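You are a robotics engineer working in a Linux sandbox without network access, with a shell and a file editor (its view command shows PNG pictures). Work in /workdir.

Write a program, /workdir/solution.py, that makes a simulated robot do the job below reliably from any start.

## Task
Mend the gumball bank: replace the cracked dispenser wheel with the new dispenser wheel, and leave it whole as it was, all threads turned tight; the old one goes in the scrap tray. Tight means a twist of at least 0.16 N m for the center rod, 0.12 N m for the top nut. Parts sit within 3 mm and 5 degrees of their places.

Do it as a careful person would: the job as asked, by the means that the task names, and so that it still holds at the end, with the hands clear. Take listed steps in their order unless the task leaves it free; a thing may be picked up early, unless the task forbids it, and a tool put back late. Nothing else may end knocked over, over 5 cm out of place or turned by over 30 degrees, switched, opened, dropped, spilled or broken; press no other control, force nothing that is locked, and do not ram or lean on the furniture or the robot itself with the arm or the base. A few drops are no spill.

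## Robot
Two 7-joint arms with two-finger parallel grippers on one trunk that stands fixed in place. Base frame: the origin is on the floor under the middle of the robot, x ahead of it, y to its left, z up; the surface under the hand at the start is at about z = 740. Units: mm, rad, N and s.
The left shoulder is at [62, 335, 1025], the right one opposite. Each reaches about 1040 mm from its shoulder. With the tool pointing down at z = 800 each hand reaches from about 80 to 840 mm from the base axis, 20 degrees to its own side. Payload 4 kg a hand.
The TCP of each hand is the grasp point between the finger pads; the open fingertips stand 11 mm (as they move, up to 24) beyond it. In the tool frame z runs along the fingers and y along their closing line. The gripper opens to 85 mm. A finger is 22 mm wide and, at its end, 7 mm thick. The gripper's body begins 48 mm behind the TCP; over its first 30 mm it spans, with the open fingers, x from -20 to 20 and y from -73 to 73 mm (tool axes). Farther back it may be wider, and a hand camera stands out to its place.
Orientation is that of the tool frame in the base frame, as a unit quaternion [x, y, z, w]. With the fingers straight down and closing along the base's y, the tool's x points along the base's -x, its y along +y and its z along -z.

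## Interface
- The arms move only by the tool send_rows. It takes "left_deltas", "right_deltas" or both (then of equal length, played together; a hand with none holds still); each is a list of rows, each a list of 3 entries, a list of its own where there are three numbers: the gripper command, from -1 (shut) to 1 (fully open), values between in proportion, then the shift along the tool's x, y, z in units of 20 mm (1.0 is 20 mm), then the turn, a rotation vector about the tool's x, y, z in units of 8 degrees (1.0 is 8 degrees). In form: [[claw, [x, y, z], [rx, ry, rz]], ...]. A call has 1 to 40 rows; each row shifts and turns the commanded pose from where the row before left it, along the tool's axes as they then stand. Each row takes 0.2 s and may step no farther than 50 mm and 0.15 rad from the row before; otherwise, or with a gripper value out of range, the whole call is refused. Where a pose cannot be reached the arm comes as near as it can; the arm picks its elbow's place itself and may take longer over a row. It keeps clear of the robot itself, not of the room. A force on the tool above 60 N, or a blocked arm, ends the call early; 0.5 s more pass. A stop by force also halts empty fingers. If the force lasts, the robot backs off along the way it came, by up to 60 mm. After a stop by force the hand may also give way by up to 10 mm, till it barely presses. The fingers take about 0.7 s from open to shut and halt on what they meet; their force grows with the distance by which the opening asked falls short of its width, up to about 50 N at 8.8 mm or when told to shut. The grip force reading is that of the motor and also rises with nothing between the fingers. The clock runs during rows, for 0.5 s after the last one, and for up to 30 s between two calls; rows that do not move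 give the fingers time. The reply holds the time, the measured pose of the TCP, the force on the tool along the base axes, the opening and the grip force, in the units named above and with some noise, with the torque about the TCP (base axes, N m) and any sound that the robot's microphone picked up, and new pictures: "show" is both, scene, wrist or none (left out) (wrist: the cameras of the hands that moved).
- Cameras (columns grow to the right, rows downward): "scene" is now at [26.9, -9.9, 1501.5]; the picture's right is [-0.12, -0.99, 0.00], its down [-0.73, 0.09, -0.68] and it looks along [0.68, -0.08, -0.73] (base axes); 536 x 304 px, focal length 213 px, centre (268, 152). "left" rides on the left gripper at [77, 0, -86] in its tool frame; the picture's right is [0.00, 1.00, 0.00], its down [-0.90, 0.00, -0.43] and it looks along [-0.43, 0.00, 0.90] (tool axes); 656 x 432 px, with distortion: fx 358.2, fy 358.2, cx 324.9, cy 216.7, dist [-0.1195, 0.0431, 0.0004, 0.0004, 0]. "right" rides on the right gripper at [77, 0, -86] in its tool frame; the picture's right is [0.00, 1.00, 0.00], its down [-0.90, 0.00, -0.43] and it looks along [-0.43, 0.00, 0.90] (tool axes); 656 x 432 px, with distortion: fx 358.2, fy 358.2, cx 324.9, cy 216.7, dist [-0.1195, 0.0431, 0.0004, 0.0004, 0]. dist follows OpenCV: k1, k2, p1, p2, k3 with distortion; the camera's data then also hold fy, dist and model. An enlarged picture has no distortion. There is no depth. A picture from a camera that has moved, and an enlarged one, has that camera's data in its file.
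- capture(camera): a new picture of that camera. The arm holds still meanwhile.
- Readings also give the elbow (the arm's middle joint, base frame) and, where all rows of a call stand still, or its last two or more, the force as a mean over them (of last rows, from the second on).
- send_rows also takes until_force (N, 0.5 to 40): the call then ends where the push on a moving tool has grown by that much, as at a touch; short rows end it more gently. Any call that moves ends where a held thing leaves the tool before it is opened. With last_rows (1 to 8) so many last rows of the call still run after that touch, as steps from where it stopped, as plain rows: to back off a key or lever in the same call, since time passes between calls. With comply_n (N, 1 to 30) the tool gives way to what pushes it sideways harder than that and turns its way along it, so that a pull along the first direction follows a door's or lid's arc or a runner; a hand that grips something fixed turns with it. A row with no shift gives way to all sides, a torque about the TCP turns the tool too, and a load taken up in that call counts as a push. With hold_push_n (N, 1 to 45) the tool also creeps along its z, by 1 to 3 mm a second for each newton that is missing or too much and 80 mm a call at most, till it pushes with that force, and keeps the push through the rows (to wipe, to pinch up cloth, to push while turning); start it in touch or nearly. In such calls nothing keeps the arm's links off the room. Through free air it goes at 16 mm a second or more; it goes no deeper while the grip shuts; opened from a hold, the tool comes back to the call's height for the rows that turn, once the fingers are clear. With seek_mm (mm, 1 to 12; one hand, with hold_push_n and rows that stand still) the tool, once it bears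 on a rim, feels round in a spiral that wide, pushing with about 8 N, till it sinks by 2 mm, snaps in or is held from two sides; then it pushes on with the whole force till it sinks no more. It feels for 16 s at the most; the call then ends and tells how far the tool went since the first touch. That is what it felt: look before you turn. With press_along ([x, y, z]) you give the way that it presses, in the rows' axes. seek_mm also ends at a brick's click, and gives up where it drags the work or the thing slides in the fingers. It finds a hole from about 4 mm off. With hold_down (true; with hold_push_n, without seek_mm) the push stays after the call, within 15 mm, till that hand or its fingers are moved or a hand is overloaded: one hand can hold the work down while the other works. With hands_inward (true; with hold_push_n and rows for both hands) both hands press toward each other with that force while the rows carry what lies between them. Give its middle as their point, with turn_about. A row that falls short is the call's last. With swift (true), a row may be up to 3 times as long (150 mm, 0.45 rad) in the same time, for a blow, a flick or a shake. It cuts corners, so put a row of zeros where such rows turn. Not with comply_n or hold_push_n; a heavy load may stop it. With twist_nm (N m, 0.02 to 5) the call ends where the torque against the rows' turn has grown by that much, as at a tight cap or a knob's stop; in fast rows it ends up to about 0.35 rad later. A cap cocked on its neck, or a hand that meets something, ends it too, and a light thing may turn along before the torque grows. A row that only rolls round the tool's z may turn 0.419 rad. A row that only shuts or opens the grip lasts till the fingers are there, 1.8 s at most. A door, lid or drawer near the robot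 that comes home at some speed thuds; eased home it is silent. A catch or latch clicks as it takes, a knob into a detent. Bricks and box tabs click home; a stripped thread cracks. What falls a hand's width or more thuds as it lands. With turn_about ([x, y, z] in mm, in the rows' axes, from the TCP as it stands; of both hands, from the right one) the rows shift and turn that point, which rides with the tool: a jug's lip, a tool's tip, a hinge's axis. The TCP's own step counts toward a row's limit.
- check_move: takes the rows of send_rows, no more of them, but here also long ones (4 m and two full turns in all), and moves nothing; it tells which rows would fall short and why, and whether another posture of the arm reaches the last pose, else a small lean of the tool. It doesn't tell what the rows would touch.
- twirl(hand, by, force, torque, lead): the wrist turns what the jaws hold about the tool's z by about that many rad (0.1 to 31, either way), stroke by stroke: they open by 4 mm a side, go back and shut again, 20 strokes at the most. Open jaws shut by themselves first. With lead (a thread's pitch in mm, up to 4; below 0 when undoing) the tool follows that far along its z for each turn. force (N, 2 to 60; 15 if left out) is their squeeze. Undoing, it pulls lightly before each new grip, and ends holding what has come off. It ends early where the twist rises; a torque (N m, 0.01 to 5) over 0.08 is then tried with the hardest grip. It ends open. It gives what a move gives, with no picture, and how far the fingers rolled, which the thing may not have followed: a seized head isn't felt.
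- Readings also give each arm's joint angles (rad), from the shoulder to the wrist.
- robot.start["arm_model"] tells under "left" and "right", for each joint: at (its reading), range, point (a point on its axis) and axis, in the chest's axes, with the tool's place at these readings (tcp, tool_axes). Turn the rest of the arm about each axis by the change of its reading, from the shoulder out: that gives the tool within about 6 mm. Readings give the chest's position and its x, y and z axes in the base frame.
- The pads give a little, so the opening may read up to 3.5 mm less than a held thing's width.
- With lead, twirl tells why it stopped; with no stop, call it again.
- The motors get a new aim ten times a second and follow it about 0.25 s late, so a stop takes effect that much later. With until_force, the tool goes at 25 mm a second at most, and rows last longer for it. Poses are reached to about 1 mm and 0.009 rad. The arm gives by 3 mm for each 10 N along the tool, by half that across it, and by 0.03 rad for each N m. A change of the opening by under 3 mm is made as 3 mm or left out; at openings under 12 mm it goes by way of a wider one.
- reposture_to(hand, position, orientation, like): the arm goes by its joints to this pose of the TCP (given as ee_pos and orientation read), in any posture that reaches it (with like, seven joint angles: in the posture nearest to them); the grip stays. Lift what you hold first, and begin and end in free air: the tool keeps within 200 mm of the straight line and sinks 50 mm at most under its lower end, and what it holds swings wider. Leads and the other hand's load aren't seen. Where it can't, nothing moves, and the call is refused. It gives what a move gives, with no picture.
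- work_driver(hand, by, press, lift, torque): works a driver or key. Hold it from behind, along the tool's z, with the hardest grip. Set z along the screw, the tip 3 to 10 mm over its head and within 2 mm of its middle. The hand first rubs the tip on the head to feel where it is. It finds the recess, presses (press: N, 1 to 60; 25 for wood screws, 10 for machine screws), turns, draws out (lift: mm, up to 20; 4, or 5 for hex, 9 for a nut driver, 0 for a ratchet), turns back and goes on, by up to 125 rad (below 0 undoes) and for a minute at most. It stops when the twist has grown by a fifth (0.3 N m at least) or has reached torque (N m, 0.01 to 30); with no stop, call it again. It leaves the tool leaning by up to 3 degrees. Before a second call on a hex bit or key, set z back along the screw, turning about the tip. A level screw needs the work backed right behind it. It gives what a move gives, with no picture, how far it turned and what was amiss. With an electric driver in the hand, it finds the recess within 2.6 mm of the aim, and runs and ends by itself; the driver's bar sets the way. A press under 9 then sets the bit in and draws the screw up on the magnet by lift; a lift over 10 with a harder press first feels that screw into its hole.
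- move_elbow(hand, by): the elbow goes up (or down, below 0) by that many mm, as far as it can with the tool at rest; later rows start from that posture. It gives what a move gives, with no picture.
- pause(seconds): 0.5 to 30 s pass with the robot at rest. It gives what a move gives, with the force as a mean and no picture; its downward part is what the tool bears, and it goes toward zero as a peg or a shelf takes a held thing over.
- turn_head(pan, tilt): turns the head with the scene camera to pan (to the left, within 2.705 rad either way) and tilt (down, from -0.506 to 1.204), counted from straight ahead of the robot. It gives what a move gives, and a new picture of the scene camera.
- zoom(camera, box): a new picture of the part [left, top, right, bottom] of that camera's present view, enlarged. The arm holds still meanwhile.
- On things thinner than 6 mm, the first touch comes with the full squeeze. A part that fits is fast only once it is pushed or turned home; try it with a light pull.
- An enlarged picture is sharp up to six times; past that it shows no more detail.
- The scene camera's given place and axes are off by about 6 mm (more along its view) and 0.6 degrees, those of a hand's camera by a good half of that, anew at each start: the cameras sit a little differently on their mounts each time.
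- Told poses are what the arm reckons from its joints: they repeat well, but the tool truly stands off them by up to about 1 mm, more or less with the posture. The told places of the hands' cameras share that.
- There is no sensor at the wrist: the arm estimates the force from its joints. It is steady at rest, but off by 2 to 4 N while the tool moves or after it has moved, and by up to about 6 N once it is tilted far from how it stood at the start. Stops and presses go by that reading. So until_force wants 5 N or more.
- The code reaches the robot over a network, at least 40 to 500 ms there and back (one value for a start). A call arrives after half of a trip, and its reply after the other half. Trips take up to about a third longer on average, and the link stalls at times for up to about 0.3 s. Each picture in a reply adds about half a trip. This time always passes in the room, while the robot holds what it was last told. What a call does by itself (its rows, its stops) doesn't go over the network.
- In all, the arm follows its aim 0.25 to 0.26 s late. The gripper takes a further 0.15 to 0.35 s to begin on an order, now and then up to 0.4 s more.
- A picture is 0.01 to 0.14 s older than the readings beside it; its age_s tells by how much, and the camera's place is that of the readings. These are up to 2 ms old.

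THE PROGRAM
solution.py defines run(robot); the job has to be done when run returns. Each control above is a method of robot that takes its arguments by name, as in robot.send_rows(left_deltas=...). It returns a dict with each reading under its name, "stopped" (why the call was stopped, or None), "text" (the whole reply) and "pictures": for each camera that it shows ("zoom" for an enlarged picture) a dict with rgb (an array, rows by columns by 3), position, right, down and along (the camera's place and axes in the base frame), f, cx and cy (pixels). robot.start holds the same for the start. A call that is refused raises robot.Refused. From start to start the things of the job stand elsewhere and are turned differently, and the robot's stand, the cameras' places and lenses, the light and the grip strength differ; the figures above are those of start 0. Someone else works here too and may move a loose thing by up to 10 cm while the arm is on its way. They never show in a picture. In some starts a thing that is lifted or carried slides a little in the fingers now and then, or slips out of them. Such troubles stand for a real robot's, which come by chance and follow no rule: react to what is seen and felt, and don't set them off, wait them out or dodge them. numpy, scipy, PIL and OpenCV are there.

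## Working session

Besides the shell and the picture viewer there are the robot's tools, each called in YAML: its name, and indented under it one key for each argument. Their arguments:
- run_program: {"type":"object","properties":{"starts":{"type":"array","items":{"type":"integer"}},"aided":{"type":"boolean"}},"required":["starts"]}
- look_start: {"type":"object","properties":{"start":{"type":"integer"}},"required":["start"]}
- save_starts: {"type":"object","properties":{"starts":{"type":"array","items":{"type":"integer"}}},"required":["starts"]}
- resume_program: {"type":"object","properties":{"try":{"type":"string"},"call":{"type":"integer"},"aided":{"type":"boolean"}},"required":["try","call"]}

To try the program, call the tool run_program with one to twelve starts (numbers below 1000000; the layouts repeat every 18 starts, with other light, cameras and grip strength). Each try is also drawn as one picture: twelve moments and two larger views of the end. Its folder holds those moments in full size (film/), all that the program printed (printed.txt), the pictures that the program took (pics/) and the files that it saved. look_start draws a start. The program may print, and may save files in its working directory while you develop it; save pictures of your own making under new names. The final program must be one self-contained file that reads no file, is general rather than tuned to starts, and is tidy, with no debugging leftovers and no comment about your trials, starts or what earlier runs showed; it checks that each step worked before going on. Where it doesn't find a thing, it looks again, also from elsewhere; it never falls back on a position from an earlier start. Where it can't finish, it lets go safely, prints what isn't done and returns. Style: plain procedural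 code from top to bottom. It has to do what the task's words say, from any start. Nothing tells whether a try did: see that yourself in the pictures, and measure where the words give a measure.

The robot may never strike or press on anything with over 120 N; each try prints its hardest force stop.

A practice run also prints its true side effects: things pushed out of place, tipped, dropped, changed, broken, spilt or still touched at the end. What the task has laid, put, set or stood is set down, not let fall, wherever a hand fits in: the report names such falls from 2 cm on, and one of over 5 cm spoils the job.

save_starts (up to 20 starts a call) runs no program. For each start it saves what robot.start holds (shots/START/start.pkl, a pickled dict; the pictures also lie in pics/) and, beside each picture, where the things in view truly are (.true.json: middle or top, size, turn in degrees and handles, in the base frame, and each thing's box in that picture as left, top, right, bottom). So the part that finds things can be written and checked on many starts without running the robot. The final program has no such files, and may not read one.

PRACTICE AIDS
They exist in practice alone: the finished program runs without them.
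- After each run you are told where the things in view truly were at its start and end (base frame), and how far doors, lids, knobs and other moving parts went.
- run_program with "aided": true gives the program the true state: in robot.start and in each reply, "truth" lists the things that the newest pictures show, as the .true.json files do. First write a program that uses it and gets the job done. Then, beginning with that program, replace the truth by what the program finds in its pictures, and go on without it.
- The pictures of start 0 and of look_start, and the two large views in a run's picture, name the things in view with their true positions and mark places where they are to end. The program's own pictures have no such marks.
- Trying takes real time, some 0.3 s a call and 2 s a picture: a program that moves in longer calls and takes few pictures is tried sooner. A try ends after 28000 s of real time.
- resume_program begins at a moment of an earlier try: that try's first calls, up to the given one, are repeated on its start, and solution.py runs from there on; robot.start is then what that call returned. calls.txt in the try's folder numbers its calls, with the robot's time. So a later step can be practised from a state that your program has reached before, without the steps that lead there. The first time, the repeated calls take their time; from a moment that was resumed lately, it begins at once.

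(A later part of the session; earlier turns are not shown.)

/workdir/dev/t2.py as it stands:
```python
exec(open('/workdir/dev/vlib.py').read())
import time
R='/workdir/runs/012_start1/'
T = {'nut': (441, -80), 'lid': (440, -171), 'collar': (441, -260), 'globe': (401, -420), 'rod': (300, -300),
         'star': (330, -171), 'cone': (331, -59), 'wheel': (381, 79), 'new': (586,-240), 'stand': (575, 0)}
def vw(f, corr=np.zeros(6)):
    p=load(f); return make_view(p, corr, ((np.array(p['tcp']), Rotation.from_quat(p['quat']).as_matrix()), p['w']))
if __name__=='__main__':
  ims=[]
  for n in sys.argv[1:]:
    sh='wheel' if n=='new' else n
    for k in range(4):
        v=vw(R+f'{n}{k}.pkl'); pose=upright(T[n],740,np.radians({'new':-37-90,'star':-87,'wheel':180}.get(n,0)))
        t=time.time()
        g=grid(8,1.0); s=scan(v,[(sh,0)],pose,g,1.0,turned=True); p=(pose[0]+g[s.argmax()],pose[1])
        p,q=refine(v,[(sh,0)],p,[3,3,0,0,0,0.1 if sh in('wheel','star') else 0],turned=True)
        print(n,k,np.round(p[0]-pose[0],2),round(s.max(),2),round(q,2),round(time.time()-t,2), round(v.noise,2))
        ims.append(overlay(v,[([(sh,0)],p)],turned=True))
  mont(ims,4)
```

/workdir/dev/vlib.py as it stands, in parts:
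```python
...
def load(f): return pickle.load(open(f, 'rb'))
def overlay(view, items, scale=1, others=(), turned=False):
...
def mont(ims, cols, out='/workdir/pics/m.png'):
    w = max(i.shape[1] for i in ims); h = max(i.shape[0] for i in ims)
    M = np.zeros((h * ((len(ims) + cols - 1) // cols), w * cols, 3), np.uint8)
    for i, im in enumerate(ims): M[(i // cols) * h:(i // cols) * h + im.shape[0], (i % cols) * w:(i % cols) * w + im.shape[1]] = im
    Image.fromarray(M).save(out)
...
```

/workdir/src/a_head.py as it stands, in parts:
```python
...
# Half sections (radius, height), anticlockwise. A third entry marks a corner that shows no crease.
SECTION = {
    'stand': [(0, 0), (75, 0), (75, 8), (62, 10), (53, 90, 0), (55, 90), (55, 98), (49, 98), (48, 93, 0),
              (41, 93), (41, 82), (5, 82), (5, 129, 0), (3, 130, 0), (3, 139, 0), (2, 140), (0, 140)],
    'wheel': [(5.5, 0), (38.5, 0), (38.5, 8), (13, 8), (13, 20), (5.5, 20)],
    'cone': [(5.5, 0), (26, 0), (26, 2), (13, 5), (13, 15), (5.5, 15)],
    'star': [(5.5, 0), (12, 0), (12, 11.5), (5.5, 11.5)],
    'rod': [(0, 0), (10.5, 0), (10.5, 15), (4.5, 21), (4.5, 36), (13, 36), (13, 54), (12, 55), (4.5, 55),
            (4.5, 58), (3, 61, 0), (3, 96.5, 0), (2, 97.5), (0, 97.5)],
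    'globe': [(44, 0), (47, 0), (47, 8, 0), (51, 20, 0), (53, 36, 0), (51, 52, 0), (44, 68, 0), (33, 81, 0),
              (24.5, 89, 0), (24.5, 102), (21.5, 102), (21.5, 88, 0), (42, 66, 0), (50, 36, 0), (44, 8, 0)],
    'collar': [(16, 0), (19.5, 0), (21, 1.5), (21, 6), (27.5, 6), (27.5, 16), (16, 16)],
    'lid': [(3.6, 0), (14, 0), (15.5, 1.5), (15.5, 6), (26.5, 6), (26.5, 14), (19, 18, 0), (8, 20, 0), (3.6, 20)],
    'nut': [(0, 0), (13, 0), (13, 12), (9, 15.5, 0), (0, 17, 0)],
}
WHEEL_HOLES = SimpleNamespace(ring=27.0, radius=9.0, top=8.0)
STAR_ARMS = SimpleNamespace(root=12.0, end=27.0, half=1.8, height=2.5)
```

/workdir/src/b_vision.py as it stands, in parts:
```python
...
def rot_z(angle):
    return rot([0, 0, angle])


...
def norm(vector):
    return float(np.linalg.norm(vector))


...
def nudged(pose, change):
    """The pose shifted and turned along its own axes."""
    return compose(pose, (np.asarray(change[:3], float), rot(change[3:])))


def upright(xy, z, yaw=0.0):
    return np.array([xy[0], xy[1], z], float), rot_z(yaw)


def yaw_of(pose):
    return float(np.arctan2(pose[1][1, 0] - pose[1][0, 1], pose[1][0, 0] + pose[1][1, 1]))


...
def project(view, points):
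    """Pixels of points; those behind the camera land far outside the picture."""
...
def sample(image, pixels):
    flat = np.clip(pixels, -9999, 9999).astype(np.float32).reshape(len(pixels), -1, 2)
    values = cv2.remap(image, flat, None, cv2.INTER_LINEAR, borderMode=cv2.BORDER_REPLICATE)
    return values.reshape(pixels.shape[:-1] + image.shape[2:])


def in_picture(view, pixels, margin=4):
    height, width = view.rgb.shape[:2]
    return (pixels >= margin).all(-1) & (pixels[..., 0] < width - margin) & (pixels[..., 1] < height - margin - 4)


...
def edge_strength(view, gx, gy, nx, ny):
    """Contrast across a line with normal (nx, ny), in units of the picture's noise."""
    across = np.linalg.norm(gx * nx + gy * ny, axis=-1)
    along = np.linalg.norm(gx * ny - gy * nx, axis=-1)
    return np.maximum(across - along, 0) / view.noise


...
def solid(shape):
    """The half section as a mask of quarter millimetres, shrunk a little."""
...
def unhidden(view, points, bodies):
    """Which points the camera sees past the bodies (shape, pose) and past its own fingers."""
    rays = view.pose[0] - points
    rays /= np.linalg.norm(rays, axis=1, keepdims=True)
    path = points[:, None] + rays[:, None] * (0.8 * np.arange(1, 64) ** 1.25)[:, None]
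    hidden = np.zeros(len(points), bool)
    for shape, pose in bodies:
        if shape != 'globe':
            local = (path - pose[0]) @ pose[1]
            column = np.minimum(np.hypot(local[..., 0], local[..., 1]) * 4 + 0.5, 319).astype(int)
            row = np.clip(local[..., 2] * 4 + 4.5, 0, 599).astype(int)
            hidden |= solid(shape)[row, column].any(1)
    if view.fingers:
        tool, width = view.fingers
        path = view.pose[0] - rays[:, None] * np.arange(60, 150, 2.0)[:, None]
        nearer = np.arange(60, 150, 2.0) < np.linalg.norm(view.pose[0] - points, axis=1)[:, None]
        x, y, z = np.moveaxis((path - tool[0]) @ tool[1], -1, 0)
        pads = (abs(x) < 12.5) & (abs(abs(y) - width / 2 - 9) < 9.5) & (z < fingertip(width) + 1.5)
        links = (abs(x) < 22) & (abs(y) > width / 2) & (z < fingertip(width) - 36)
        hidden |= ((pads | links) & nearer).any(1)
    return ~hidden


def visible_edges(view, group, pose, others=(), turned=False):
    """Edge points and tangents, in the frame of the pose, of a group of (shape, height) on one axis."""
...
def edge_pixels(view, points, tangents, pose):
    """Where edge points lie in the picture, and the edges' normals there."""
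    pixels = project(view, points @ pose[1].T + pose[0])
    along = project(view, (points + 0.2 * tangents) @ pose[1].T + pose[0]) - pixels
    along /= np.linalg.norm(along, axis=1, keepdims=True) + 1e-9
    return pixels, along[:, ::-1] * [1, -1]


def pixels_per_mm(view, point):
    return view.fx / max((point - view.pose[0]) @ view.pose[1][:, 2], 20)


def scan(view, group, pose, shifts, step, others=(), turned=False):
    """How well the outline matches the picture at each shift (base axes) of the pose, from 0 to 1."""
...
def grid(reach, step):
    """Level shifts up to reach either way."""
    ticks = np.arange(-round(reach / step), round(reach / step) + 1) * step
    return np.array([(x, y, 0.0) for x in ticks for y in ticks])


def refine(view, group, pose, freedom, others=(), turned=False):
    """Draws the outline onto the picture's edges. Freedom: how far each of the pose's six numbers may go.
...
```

View /workdir/pics/m.png

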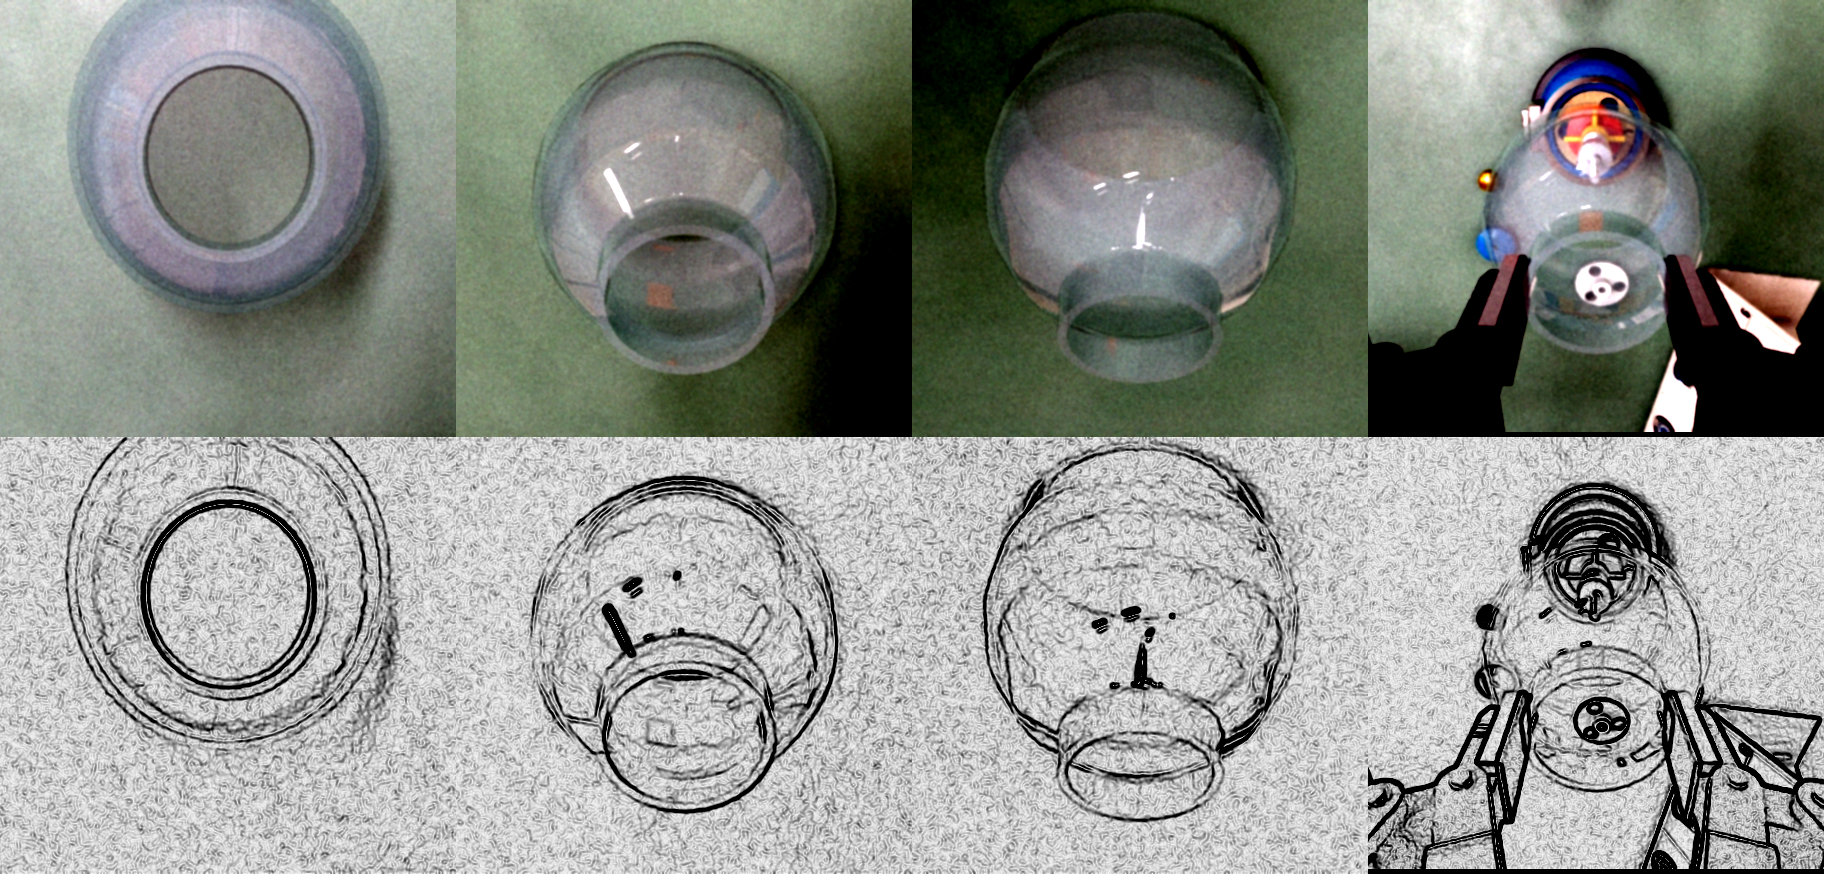

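```bash
cd /workdir && python3 - <<'E'
import re
s=open('src/a_head.py').read()
a=s.index("SECTION = {"); b=s.index("WHEEL_HOLES")
s=s[:a]+'''SECTION = {
    'stand': [(0, 0), (75, 0), (75, 7), (61, 10), (52.5, 90), (53, 90), (53, 98), (47.5, 98), (47, 92, 0),
              (40, 92), (40, 82), (5, 82, 0), (5, 128, 0), (3, 129, 0), (2.8, 139, 0), (2, 140), (0, 140)],
    'wheel': [(5.3, 0), (38.7, 0), (38.7, 8), (13, 8), (13, 20), (5.3, 20)],
    'cone': [(5.3, 0), (26, 0), (26, 1.5), (13, 5), (13, 15), (5.3, 15)],
    'star': [(5.3, 0), (12, 0), (12, 11.5), (5.3, 11.5)],
    'rod': [(0, 0), (10.5, 0), (10.5, 12.5), (5, 17), (5, 38), (13, 38), (13, 55), (12, 56), (4.5, 56),
            (4, 62), (2.8, 62, 0), (2.8, 96.5, 0), (2, 97.5), (0, 97.5)],
    'globe': [(0, 0), (46, 0), (46, 5, 0), (50, 15, 0), (52.8, 34, 0), (52.3, 46, 0), (48, 61, 0), (39, 76, 0),
              (25.5, 87), (25.5, 102), (23, 102), (23, 87, 0), (0, 87, 0)],
    'collar': [(16, 0), (19.5, 0), (20.7, 1.5), (20.7, 6), (27.5, 6), (27.5, 16), (16, 16)],
    'lid': [(3.6, 0), (14, 0), (15.5, 1.5), (15.5, 6), (26.5, 6), (26.5, 14.5), (19, 18.5, 0), (8, 20, 0), (3.6, 20)],
    'nut': [(0, 0), (13, 0), (12.6, 12), (10, 15, 0), (5, 16.7, 0), (0, 17, 0)],
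}
WHEEL_HOLES = SimpleNamespace(ring=26.0, radius=9.5, top=8.0)
'''+s[s.index("STAR_ARMS"):]
open('src/a_head.py','w').write(s)
s=open('src/b_vision.py').read()
s=s.replace('''        if shape != 'globe':
            local = (path - pose[0]) @ pose[1]
            column = np.minimum(np.hypot(local[..., 0], local[..., 1]) * 4 + 0.5, 319).astype(int)
            row = np.clip(local[..., 2] * 4 + 4.5, 0, 599).astype(int)
            hidden |= solid(shape)[row, column].any(1)
''','''        local = (path - pose[0]) @ pose[1]
        column = np.minimum(np.hypot(local[..., 0], local[..., 1]) * 4 + 0.5, 319).astype(int)
        row = np.clip(local[..., 2] * 4 + 4.5, 0, 599).astype(int)
        hidden |= solid(shape)[row, column].any(1)
''')
open('src/b_vision.py','w').write(s)
E
cat > dev/t4.py <<'E'
exec(open('/workdir/dev/t2.py').read().split("if __name__")[0])
YAW={'new':-37-90,'star':-87,'wheel':180}
names=list(T)
sh_of=lambda n:'wheel' if n=='new' else n
views={(n,k):vw(R+f'{n}{k}.pkl') for n in names for k in range(4)}
corr=np.zeros(6)
def setcorr(c):
    for v in views.values(): v.pose=nudged(v.told,c)
def match(v,P,Tn,pose,width):
    px,nm=edge_pixels(v,P,Tn,pose); ins=in_picture(v,px)
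    off=np.linspace(-2*width,2*width,41); pr=px[:,None]+nm[:,None]*off[:,None]
    s=edge_strength(v,sample(v.gx,pr),sample(v.gy,pr),nm[:,0,None,None],nm[:,1,None,None])
    l,m,r=s[:,:-2],s[:,1:-1],s[:,2:]; mer=(m>l)*(m>=r)*m**2/(m**2+16)
    b=np.arange(len(P)),np.argmax(mer*np.exp(-.5*(off[1:-1]/width)**2),1)
    miss=off[1:-1][b[1]]+np.clip((l[b]-r[b])/(2*np.minimum(l[b]-2*m[b]+r[b],-1e-6)),-1,1)*width/10
    return px,nm,miss,mer[b]*ins
def basis(sh,P):
    rz=np.array([c[:2] for c in SECTION[sh]],float); q=np.column_stack([np.hypot(P[:,0],P[:,1]),P[:,2]])
    a=rz; d=np.roll(rz,-1,0)-rz
    t=np.clip(((q[:,None]-a)*d).sum(-1)/np.maximum((d*d).sum(-1),1e-9),0,1); dist=np.linalg.norm(q[:,None]-a-t[...,None]*d,axis=-1)
    i=dist.argmin(1); W=np.zeros((len(P),len(rz))); ok=dist.min(1)<1e-6; ar=np.arange(len(P))
    W[ar,i]+=1-t[ar,i]; W[ar,(i+1)%len(rz)]+=t[ar,i]; return W*ok[:,None]
# stage 1: per-view poses
vp={}
for (n,k),v in views.items():
    sh=sh_of(n); pose=upright(T[n],740,np.radians(YAW.get(n,0)))
    g=grid(8,1.0); s=scan(v,[(sh,0)],pose,g,1.0,turned=True); p=(pose[0]+g[s.argmax()],pose[1])
    vp[n,k]=refine(v,[(sh,0)],p,[3,3,0,0,0,0.1 if sh in('wheel','star') else 0],turned=True)[0]
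def res(x):
    out=[]
    for (n,k),v in views.items():
        if n in('globe','stand'): continue
        i=names.index(n); c=vp[n,k][0]+[0,0,8]; v.pose=v.told; u=project(v,c); v.pose=nudged(v.told,x[:6])
        out+=list((project(v,np.array([T[n][0]+x[6+2*i],T[n][1]+x[7+2*i],748]))-u)/pixels_per_mm(v,c)/0.3)
    return np.r_[out,x[:3]/4,x[3:6]/0.007,x[6:]/1]
x=least_squares(res,np.zeros(6+2*len(names)),loss='soft_l1').x; corr=x[:6]; print('corr',corr.round(4), np.abs(res(x)).mean()); setcorr(corr)
pose={n:upright(np.array(T[n])+x[6+2*i:8+2*i],740,yaw_of(vp[n,1])) for i,n in enumerate(names)}
# stage 2: joint
shapes=list(SECTION); idx={}; N=6
for n in names: idx[n]=N; N+=3
for sh in shapes: idx['s',sh]=N; N+=2*len(SECTION[sh])
for key in views: idx[key]=N; N+=3
idx['holes']=N; N+=3
S0={sh:np.array([c[:2] for c in SECTION[sh]],float) for sh in shapes}
tot=np.zeros(N); sig=np.zeros(N); sig[:3]=4; sig[3:6]=.007; tot[:6]=corr
for n in names: sig[idx[n]:idx[n]+3]=[2,2,.05]
for sh in shapes:
    s=np.full((len(S0[sh]),2),1.0); s[S0[sh][:,0]==0,0]=1e-4; s[S0[sh][:,1]==0,1]=1e-4; sig[idx['s',sh]:idx['s',sh]+s.size]=s.ravel()
for key in views: sig[idx[key]:idx[key]+3]=.12
sig[-3:]=1
for it,wmm in enumerate((1.2,1,.8,.7,.6,.5,.4,.4,.3,.3)):
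    H=np.diag(1/sig**2); g=-tot/sig**2; cnt=np.zeros(N); rr=[]
    for (n,k),v in views.items():
        sh=sh_of(n); ps=(pose[n][0]+tot[idx[n,k]:idx[n,k]+3],pose[n][1])
        P,Tn=visible_edges(v,[(sh,0)],ps,turned=True); w=max(wmm*pixels_per_mm(v,ps[0]),1.3)
        px,nm,miss,mer=match(v,P,Tn,ps,w); Wd=P@ps[1].T+ps[0]
        d=lambda D:((project(v,Wd+D*1e-3)-px)*nm).sum(1)*1e3
        J=np.zeros((len(P),N))
        for a in range(6):
            keep=v.pose; v.pose=nudged(v.told,tot[:6]+np.eye(6)[a]*1e-4); J[:,a]=((project(v,Wd)-px)*nm).sum(1)*1e4; v.pose=keep
        ex,ey,ez=[d(e) for e in np.eye(3)]
        J[:,idx[n]]=ex; J[:,idx[n]+1]=ey; J[:,idx[n]+2]=d(np.cross([0,0,1],Wd-ps[0]))
        J[:,idx[n,k]:idx[n,k]+3]=np.column_stack([ex,ey,ez])
        rad=(Wd-ps[0])*[1,1,0]; rad/=np.linalg.norm(rad,axis=1,keepdims=True); er=d(rad); B=basis(sh,P)
        if sh=='wheel':
            hc=np.array([[WHEEL_HOLES.ring*np.cos(a),WHEEL_HOLES.ring*np.sin(a),0] for a in np.arange(3)*2*np.pi/3]); q=(P[:,None]-hc)*[1,1,0]; dd=np.linalg.norm(q,axis=-1); j=dd.argmin(1); on=abs(dd.min(1)-WHEEL_HOLES.radius)<1e-6
            B[on]=0; J[:,-3]=on*d(hc[j]@ps[1].T/WHEEL_HOLES.ring); J[:,-2]=on*d(q[np.arange(len(P)),j]@ps[1].T/WHEEL_HOLES.radius); J[:,-1]=on*ez
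        o=idx['s',sh]; J[:,o:o+2*B.shape[1]:2]=B*er[:,None]; J[:,o+1:o+2*B.shape[1]:2]=B*ez[:,None]
        wt=mer/(1+(miss/(.5*w))**2)/1.5**2; H+=J.T@(J*wt[:,None]); g+=J.T@(wt*miss); rr.append(np.mean((mer>.3)&(abs(miss)<w)))
    st=np.linalg.solve(H,g); tot+=st; setcorr(tot[:6])
    for n in names: pose[n]=(pose[n][0]+[st[idx[n]],st[idx[n]+1],0],pose[n][1]@rot_z(st[idx[n]+2]))
    for sh in shapes:
        o=idx['s',sh]; new=S0[sh]+tot[o:o+S0[sh].size].reshape(-1,2); new[S0[sh]==0]=0
        SECTION[sh]=[tuple(new[i])+tuple(c[2:]) for i,c in enumerate(SECTION[sh])]
    solid.cache_clear(); WHEEL_HOLES.ring+=st[-3]; WHEEL_HOLES.radius+=st[-2]; WHEEL_HOLES.top+=st[-1]
    print(it,round(np.mean(rr),3),tot[:6].round(4))
sd=np.sqrt(np.diag(np.linalg.inv(H)))
for sh in shapes:
    o=idx['s',sh]; print(sh,' '.join(f'({c[0]:.2f}{"?" if sd[o+2*i]>.4 else ""},{c[1]:.2f}{"?" if sd[o+2*i+1]>.4 else ""})' for i,c in enumerate(SECTION[sh])))
print(WHEEL_HOLES); print({n:(pose[n][0][:2]-T[n]).round(2).tolist() for n in names}); print(np.array(rr).reshape(-1,4).round(2).tolist())
pickle.dump((tot[:6],pose),open('/workdir/dev/b1.pkl','wb'))
ims=[overlay(views[n,k],[([(sh_of(n),0)],(pose[n][0]+tot[idx[n,k]:idx[n,k]+3],pose[n][1]))],turned=True)[:,100:556] for k in (1,2) for n in names if n not in('new','wheel')]
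mont(ims,4)
E
python3 dev/t4.py
```

```text
corr [-1.7859e+00  1.4254e+00  3.8107e+00 -2.0000e-03  1.5000e-03 -9.0000e-04] 0.5283357889274485
0 0.872 [-1.9418e+00  1.5116e+00  4.0501e+00 -1.5000e-03  2.1000e-03 -3.0000e-04]
1 0.863 [-2.0172e+00  1.5265e+00  4.0399e+00 -1.4000e-03  2.3000e-03 -3.0000e-04]
2 0.85 [-2.0178e+00  1.4897e+00  4.1152e+00 -1.5000e-03  2.3000e-03 -3.0000e-04]
3 0.847 [-2.0039e+00  1.4878e+00  4.1512e+00 -1.4000e-03  2.3000e-03 -3.0000e-04]
4 0.842 [-2.0046e+00  1.4891e+00  4.1769e+00 -1.4000e-03  2.3000e-03 -2.0000e-04]
5 0.837 [-2.0019e+00  1.4830e+00  4.1932e+00 -1.3000e-03  2.2000e-03 -2.0000e-04]
6 0.831 [-1.9830e+00  1.4808e+00  4.2072e+00 -1.3000e-03  2.2000e-03 -1.0000e-04]
7 0.835 [-1.9659e+00  1.4677e+00  4.2250e+00 -1.3000e-03  2.1000e-03 -1.0000e-04]
8 0.824 [-1.9367e+00  1.4628e+00  4.2337e+00 -1.3000e-03  2.0000e-03 -1.0000e-04]
9 0.828 [-1.8953e+00  1.4484e+00  4.2539e+00 -1.3000e-03  1.8000e-03 -0.0000e+00]
stand (0.00,0.00) (73.69,0.00) (73.90,8.96?) (61.99,9.08) (51.93,90.57?) (52.35,91.89?) (52.43,99.14) (46.76,98.40) (47.00?,92.00?) (39.92,92.01) (41.25,79.97) (4.92,82.00?) (4.54,128.19?) (3.13,128.98?) (3.00,138.65?) (2.04,140.08) (0.00,140.00?)
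wheel (5.59,0.00) (38.22,0.00) (38.53,7.69) (13.01,7.76) (13.00,19.69) (5.46,19.71)
cone (5.79,0.00) (25.92,0.00) (25.93,1.92) (12.94,4.93) (13.00,14.93) (5.48,14.97)
star (5.70,0.00) (12.14,0.00) (12.03,10.86) (5.50,10.88)
rod (0.00,0.00) (10.40,0.00) (10.48,12.73) (4.90,16.85) (5.02?,38.00?) (12.77,38.73) (12.88,53.76) (11.86,54.84) (4.99,54.86) (4.01,61.50) (2.97,61.99?) (2.94,96.04) (1.98,97.31) (0.00,97.50?)
globe (0.00,0.00) (45.85,0.00) (45.51?,5.21?) (49.64,15.11?) (52.41,34.41?) (51.05,45.53?) (47.29,60.88?) (38.79?,75.76?) (25.56,87.01) (25.35,100.64) (23.43,101.51) (23.00?,87.00?) (0.00,87.00?)
collar (16.37,0.00) (19.50?,0.00) (20.70?,1.50?) (20.70?,6.00?) (27.41,5.71) (27.43,15.62) (16.38,15.64)
lid (3.84,0.00) (14.00?,0.00) (15.50?,1.50?) (15.50?,6.00?) (26.43,5.54) (26.45,14.57) (19.00?,18.50?) (8.00?,20.00?) (3.68,19.61)
nut (0.00,0.00) (12.82,0.00) (12.90,11.61) (10.65?,14.79?) (5.00?,16.70?) (0.00,17.00?)
namespace(ring=np.float64(26.003382180906943), radius=np.float64(9.336808122759185), top=np.float64(7.702099941481457))
{'nut': [-2.03, 0.07], 'lid': [-1.37, 0.39], 'collar': [-1.95, -0.32], 'globe': [-0.52, -0.31], 'rod': [-1.26, 0.24], 'star': [-2.02, 0.56], 'cone': [-2.08, -0.22], 'wheel': [-2.11, 0.15], 'new': [-2.18, 0.23], 'stand': [-1.46, -0.21]}
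[[1.0, 0.97, 0.88, 1.0], [0.91, 1.0, 0.99, 0.99], [0.89, 0.92, 0.92, 0.93], [0.41, 0.38, 0.36, 0.31], [0.92, 0.73, 0.84, 0.79], [0.93, 0.96, 0.71, 0.94], [0.93, 0.97, 0.95, 0.92], [0.94, 0.96, 0.84, 0.95], [0.94, 0.96, 0.92, 0.94], [0.4, 0.69, 0.46, 0.63]]
```

View /workdir/pics/m.png

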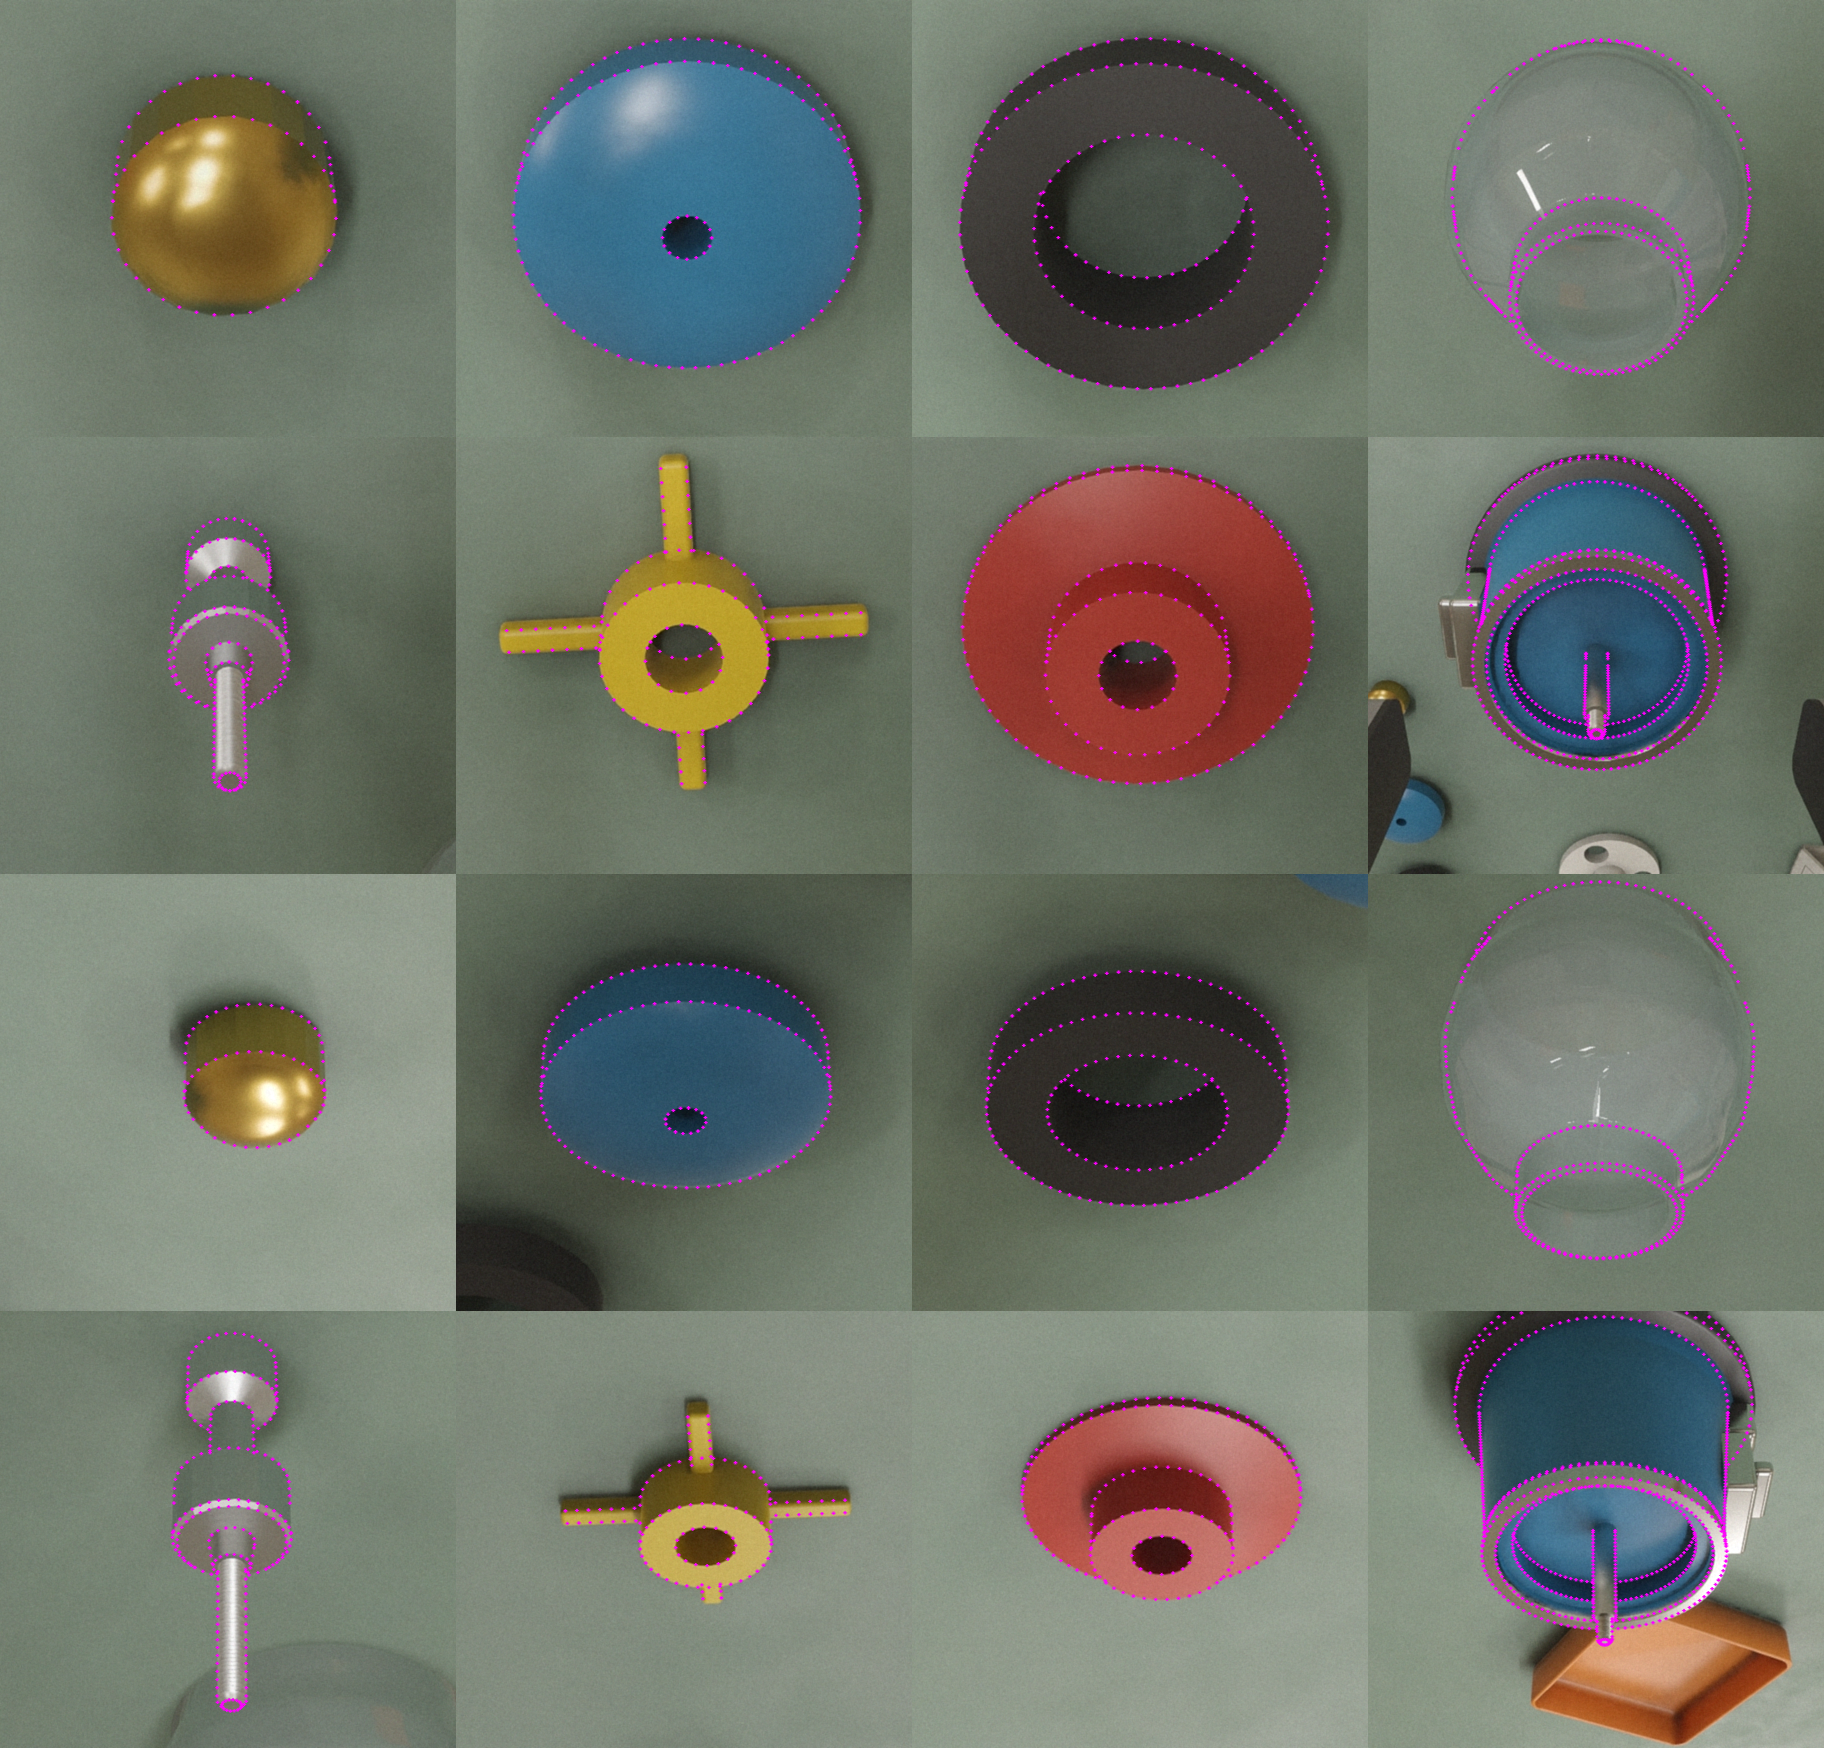

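```bash
cd /workdir && python3 - <<'E'
s=open('src/a_head.py').read()
a=s.index("SECTION = {"); b=s.index("WHEEL_HOLES")
s=s[:a]+'''SECTION = {
    'stand': [(0, 0), (74, 0), (74, 7), (62, 9), (52, 91), (52.5, 92), (52.5, 99), (47, 98.5), (47, 92, 0),
              (40, 92), (40, 82), (5, 82, 0), (5, 128, 0), (3, 129, 0), (3, 138.7, 0), (2, 140), (0, 140)],
    'wheel': [(5.5, 0), (38.5, 0), (38.5, 8), (13, 8), (13, 20), (5.5, 20)],
    'cone': [(5.6, 0), (25.9, 0), (25.9, 2), (13, 5), (13, 15), (5.5, 15)],
    'star': [(5.6, 0), (12, 0), (12, 11), (5.5, 11)],
    'rod': [(0, 0), (10.5, 0), (10.5, 12.8), (5, 17), (5, 39), (12.9, 39), (12.9, 54), (11.9, 55), (5, 55),
            (4, 61.7), (3, 62, 0), (3, 96.3, 0), (2, 97.5), (0, 97.5)],
    'globe': [(0, 0), (46, 0), (46, 5, 0), (50, 15, 0), (53, 34, 0), (52.5, 46, 0), (48, 61, 0), (39, 76, 0),
              (25.5, 87), (25.5, 102), (23, 102), (23, 87, 0), (0, 87, 0)],
    'collar': [(16.4, 0), (19.5, 0), (20.7, 1.5), (20.7, 6), (27.4, 6), (27.4, 16), (16.4, 16)],
    'lid': [(3.7, 0), (14, 0), (15.5, 1.5), (15.5, 6), (26.45, 6), (26.45, 15), (19, 18.7, 0), (8, 20, 0), (3.7, 20)],
    'nut': [(0, 0), (12.85, 0), (12.9, 11.8), (10.6, 15, 0), (5, 16.7, 0), (0, 17, 0)],
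}
WHEEL_HOLES = SimpleNamespace(ring=26.0, radius=9.35, top=8.0)
STAR_ARMS = SimpleNamespace(root=12.0, end=27.0, half=2.2, height=2.2)
'''
open('src/a_head.py','w').write(s)
E
cat > dev/t5.py <<'E'
exec(open('/workdir/dev/t2.py').read().split("if __name__")[0])
np.set_printoptions(suppress=True,linewidth=200)
G=[('nut',0.3),('lid',-20),('collar',-30)]
ims=[]
for s in (0,2,3,4,5,6,7,8,9,12,13,14):
    D=f'/workdir/runs/011_start{s}/'; B=np.array(load(D+'truth.pkl')['top nut']['centre'][:2])
    V=[vw(D+f'cal{k}.pkl') for k in range(7)]; obs=[]; qs=[]
    for v in V:
        pose=upright(B,959); g=grid(12,1.0); sc=scan(v,G,pose,g,1.0)
        p,q=refine(v,G,(pose[0]+g[sc.argmax()],pose[1]),[3,3,5,.01,.01,0]); qs.append(q)
        obs.append((p[0]-v.pose[0])@v.pose[1])
    ims.append(overlay(v,[(G,p)])[:,128:528])
    def res(x,tilt):
        out=[]
        for v,o in zip(V,obs):
            c=nudged(v.told,x[:6]); t=v.fingers[0][0]; Rt=rot([x[8],x[9],0]); c=(t+Rt@(c[0]-t),Rt@c[1])
            m=(np.array([B[0]+x[6],B[1]+x[7],959])-c[0])@c[1]
            out+=list((m[:2]/m[2]-o[:2]/o[2])*norm(o)/0.1)+[(norm(m)/norm(o)-1-x[10])/0.002]
        return np.r_[out,x[:3]/4,x[3:6]/.007,x[8:10]/tilt,x[10]/.005]
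    for tilt in (1e-5,.01):
        r=least_squares(res,np.zeros(11),args=(tilt,),x_scale=[1,1,1,.003,.003,.003,1,1,.003,.003,.003]); x=r.x
        print(s,'cam',x[:3].round(2),(x[3:6]*1e3).round(1),'B',x[6:8].round(2),'tilt',(x[8:10]*1e3).round(1),'sc',round(x[10]*1e3,1),'rms',np.sqrt(np.mean(r.fun[:21]**2)).round(2),'minq',round(min(qs),2))
mont(ims,4)
E
python3 dev/t5.py
```

```text
0 cam [ 1.41 -1.2  -3.34] [-9.   0.1 -3.3] B [ 0.46 -0.78] tilt [-0. -0.] sc 3.7 rms 0.74 minq 0.94
0 cam [ 1.4  -0.49 -3.38] [-4.6  0.2 -3.5] B [ 0.46 -1.03] tilt [-4.7 -0.1] sc 3.7 rms 0.75 minq 0.94
2 cam [-1.3  -3.31  4.74] [3.6 8.1 5.7] B [-0.58  0.13] tilt [ 0. -0.] sc 3.6 rms 0.85 minq 0.88
2 cam [-0.39 -3.57  4.78] [1.8 2.  2.7] B [-0.2   0.22] tilt [ 1.7 -7.1] sc 3.5 rms 0.84 minq 0.88
3 cam [ 2.12  0.31 -1.06] [ 8.3 -4.3  3.7] B [0.57 0.17] tilt [0. 0.] sc -0.7 rms 1.1 minq 0.87
3 cam [ 1.78 -0.52 -1.  ] [ 3.  -2.1  5. ] B [0.42 0.47] tilt [5.7 2.7] sc -0.7 rms 1.09 minq 0.87
4 cam [-3.5  -2.67  0.76] [-13.2  -1.    0.4] B [0.24 1.35] tilt [-0.  0.] sc 6.5 rms 1.85 minq 0.92
4 cam [-3.6  -1.15  0.61] [-3.5 -0.3  0.5] B [0.22 0.79] tilt [-10.5   0.5] sc 6.6 rms 1.84 minq 0.92
5 cam [-2.94 -1.91 -7.47] [-1.3  7.   0.1] B [-0.34  0.03] tilt [-0. -0.] sc 1.5 rms 0.7 minq 0.88
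5 cam [-2.18 -1.66 -7.5 ] [ 0.2  2.2 -2.4] B [-0.04 -0.05] tilt [-1.6 -5.7] sc 1.5 rms 0.69 minq 0.88
6 cam [ 2.38 -0.26  4.74] [11.   2.6  7.5] B [-0.56  0.39] tilt [ 0. -0.] sc -4.1 rms 2.07 minq 0.94
6 cam [ 2.62 -0.63  4.78] [8.6 1.  6.8] B [-0.47  0.53] tilt [ 2.5 -1.8] sc -4.2 rms 2.08 minq 0.94
7 cam [-1.61  5.41 -2.86] [ 0.7  5.9 -0.9] B [ 0.6  -1.05] tilt [ 0. -0.] sc 0.0 rms 0.75 minq 0.9
7 cam [-1.09  5.02 -2.84] [-1.7  2.7 -2.4] B [ 0.8  -0.92] tilt [ 2.5 -3.7] sc -0.0 rms 0.75 minq 0.9
8 cam [ 0.21 -0.56 -0.55] [ 7.9  2.8 -0.4] B [ 0.24 -0.22] tilt [ 0. -0.] sc -1.0 rms 1.09 minq 0.87
8 cam [ 0.38 -1.32 -0.49] [ 3.1  1.7 -0.8] B [0.3  0.05] tilt [ 5.2 -1.2] sc -1.0 rms 1.09 minq 0.87
9 cam [-0.79  0.93  2.15] [ 6.3  0.1 -1.2] B [0.02 0.42] tilt [0. 0.] sc -2.7 rms 0.87 minq 0.94
9 cam [-0.84  0.26  2.2 ] [ 2.   0.4 -1. ] B [-0.    0.66] tilt [4.6 0.5] sc -2.8 rms 0.87 minq 0.94
12 cam [-2.32 -1.59  1.71] [ 1.3  0.7 -1.9] B [-0.05  0.71] tilt [-0. -0.] sc 1.0 rms 0.63 minq 0.88
12 cam [-2.1  -1.52  1.71] [ 1.7 -0.8 -2.7] B [0.04 0.68] tilt [-0.5 -1.8] sc 1.0 rms 0.62 minq 0.88
13 cam [-0.48 -0.38  6.  ] [-11.    9.3   0.7] B [0.25 0.98] tilt [-0. -0.] sc -1.0 rms 0.77 minq 0.88
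13 cam [0.26 0.65 5.95] [-4.3  4.3 -2. ] B [0.57 0.6 ] tilt [-7.2 -6.1] sc -1.1 rms 0.76 minq 0.88
14 cam [-1.05 -1.13  2.27] [-7.9  8.5 -4.2] B [-0.05 -0.42] tilt [-0. -0.] sc -6.0 rms 1.95 minq 0.93
14 cam [-0.31 -0.75  2.24] [-5.4  3.7 -6.7] B [ 0.26 -0.56] tilt [-2.7 -5.8] sc -6.0 rms 1.95 minq 0.93
```

```bash
cd /workdir && cat > dev/t5.py <<'E'
exec(open('/workdir/dev/t2.py').read().split("if __name__")[0])
np.set_printoptions(suppress=True,linewidth=200)
G=[('nut',0.3),('lid',-20),('collar',-30)]
for s in (0,2,3,4,5,6,7,8,9,12,13,14):
    D=f'/workdir/runs/011_start{s}/'; B=np.array(load(D+'truth.pkl')['top nut']['centre'][:2])
    V=[vw(D+f'cal{k}.pkl') for k in range(7)]; obs=[]; qs=[]
    for v in V:
        pose=upright(B,959); g=grid(12,1.0); sc=scan(v,G,pose,g,1.0)
        p,q=refine(v,G,(pose[0]+g[sc.argmax()],pose[1]),[3,3,5,.01,.01,0]); qs.append(q)
        obs.append((p[0]-v.pose[0])@v.pose[1])
    def res(x):
        out=[]
        for v,o in zip(V,obs):
            c=nudged(v.told,x[:6]); o=o*[1,1,1+x[8]]*(1+x[9])
            m=(np.array([B[0]+x[6],B[1]+x[7],959])-c[0])@c[1]
            out+=list((m[:2]/m[2]-o[:2]/o[2])*norm(o)/0.1)+[(norm(m)/norm(o)-1)/0.002]
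        return np.r_[out,x[:3]/4,x[3:6]/.007,x[8]/.02,x[9]/.001]
    r=least_squares(res,np.zeros(10),x_scale=[1,1,1,.003,.003,.003,1,1,.003,.003]); x=r.x
    print(s,'cam',x[:3].round(2),(x[3:6]*1e3).round(1),'B',x[6:8].round(2),'f',round(x[8]*1e3,1),'sc',round(x[9]*1e3,1),'rms',np.sqrt(np.mean(r.fun[:21]**2)).round(2))
    if s in (4,6,14): print(r.fun[:21].reshape(7,3).T.round(1))
E
python3 dev/t5.py
```

```text
0 cam [ 1.22 -1.06 -3.48] [-8.1  1.4 -3.3] B [ 0.44 -0.81] f 3.0 sc 1.2 rms 0.85
2 cam [-1.57 -3.06  4.02] [ 5.1 10.   5.7] B [-0.6   0.11] f 6.9 sc 1.1 rms 0.9
3 cam [ 2.04  0.45 -1.81] [ 9.1 -3.8  3.8] B [0.57 0.18] f 4.6 sc -0.4 rms 1.08
4 cam [-4.76 -1.39 -4.86] [-5.   7.2  0.4] B [0.19 1.3 ] f 41.8 sc 1.2 rms 1.29
[[ 2.1 -0.   1.1 -1.6 -1.  -1.3  0.5]
 [ 0.2  2.4 -0.6 -0.2  0.4 -2.5  0.2]
 [ 1.1 -1.3  0.6  0.7  2.6 -0.5 -0.8]]
5 cam [-3.06 -1.81 -7.78] [-0.6  7.8  0.1] B [-0.35  0.02] f 2.8 sc 0.4 rms 0.7
6 cam [ 2.65 -0.52  5.41] [9.4 0.8 7.4] B [-0.55  0.42] f -6.7 sc -1.4 rms 2.11
[[-3.2 -2.3  0.6  0.1  4.4  0.9 -0.6]
 [-3.3 -4.1  0.9  1.6 -0.8  4.2  1. ]
 [ 0.1  0.3 -0.4  0.9 -0.6 -2.1 -0.7]]
7 cam [-1.52  5.29 -2.33] [-0.   5.4 -0.9] B [ 0.6  -1.05] f -3.5 sc 0.1 rms 0.75
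8 cam [ 0.16 -0.46 -1.16] [ 8.4  3.1 -0.3] B [ 0.24 -0.21] f 3.5 sc -0.4 rms 1.08
9 cam [-0.71  0.91  1.91] [ 6.2 -0.5 -1.2] B [0.03 0.43] f 0.0 sc -1.0 rms 0.93
12 cam [-2.49 -1.4   0.96] [ 2.4  1.8 -1.9] B [-0.06  0.7 ] f 5.6 sc 0.2 rms 0.6
13 cam [-0.5  -0.33  5.63] [-10.7   9.4   0.7] B [0.25 0.99] f 2.0 sc -0.4 rms 0.78
14 cam [-1.14 -0.86  0.04] [-6.1  8.9 -4. ] B [-0.03 -0.38] f 11.7 sc -2.3 rms 2.0
[[-1.8  3.4 -0.7  0.5 -1.8 -1.   1.2]
 [-3.4 -1.6  0.2  3.  -1.9  2.1  1.2]
 [ 1.4 -0.8 -3.6 -2.2  2.4 -2.   0.3]]
```

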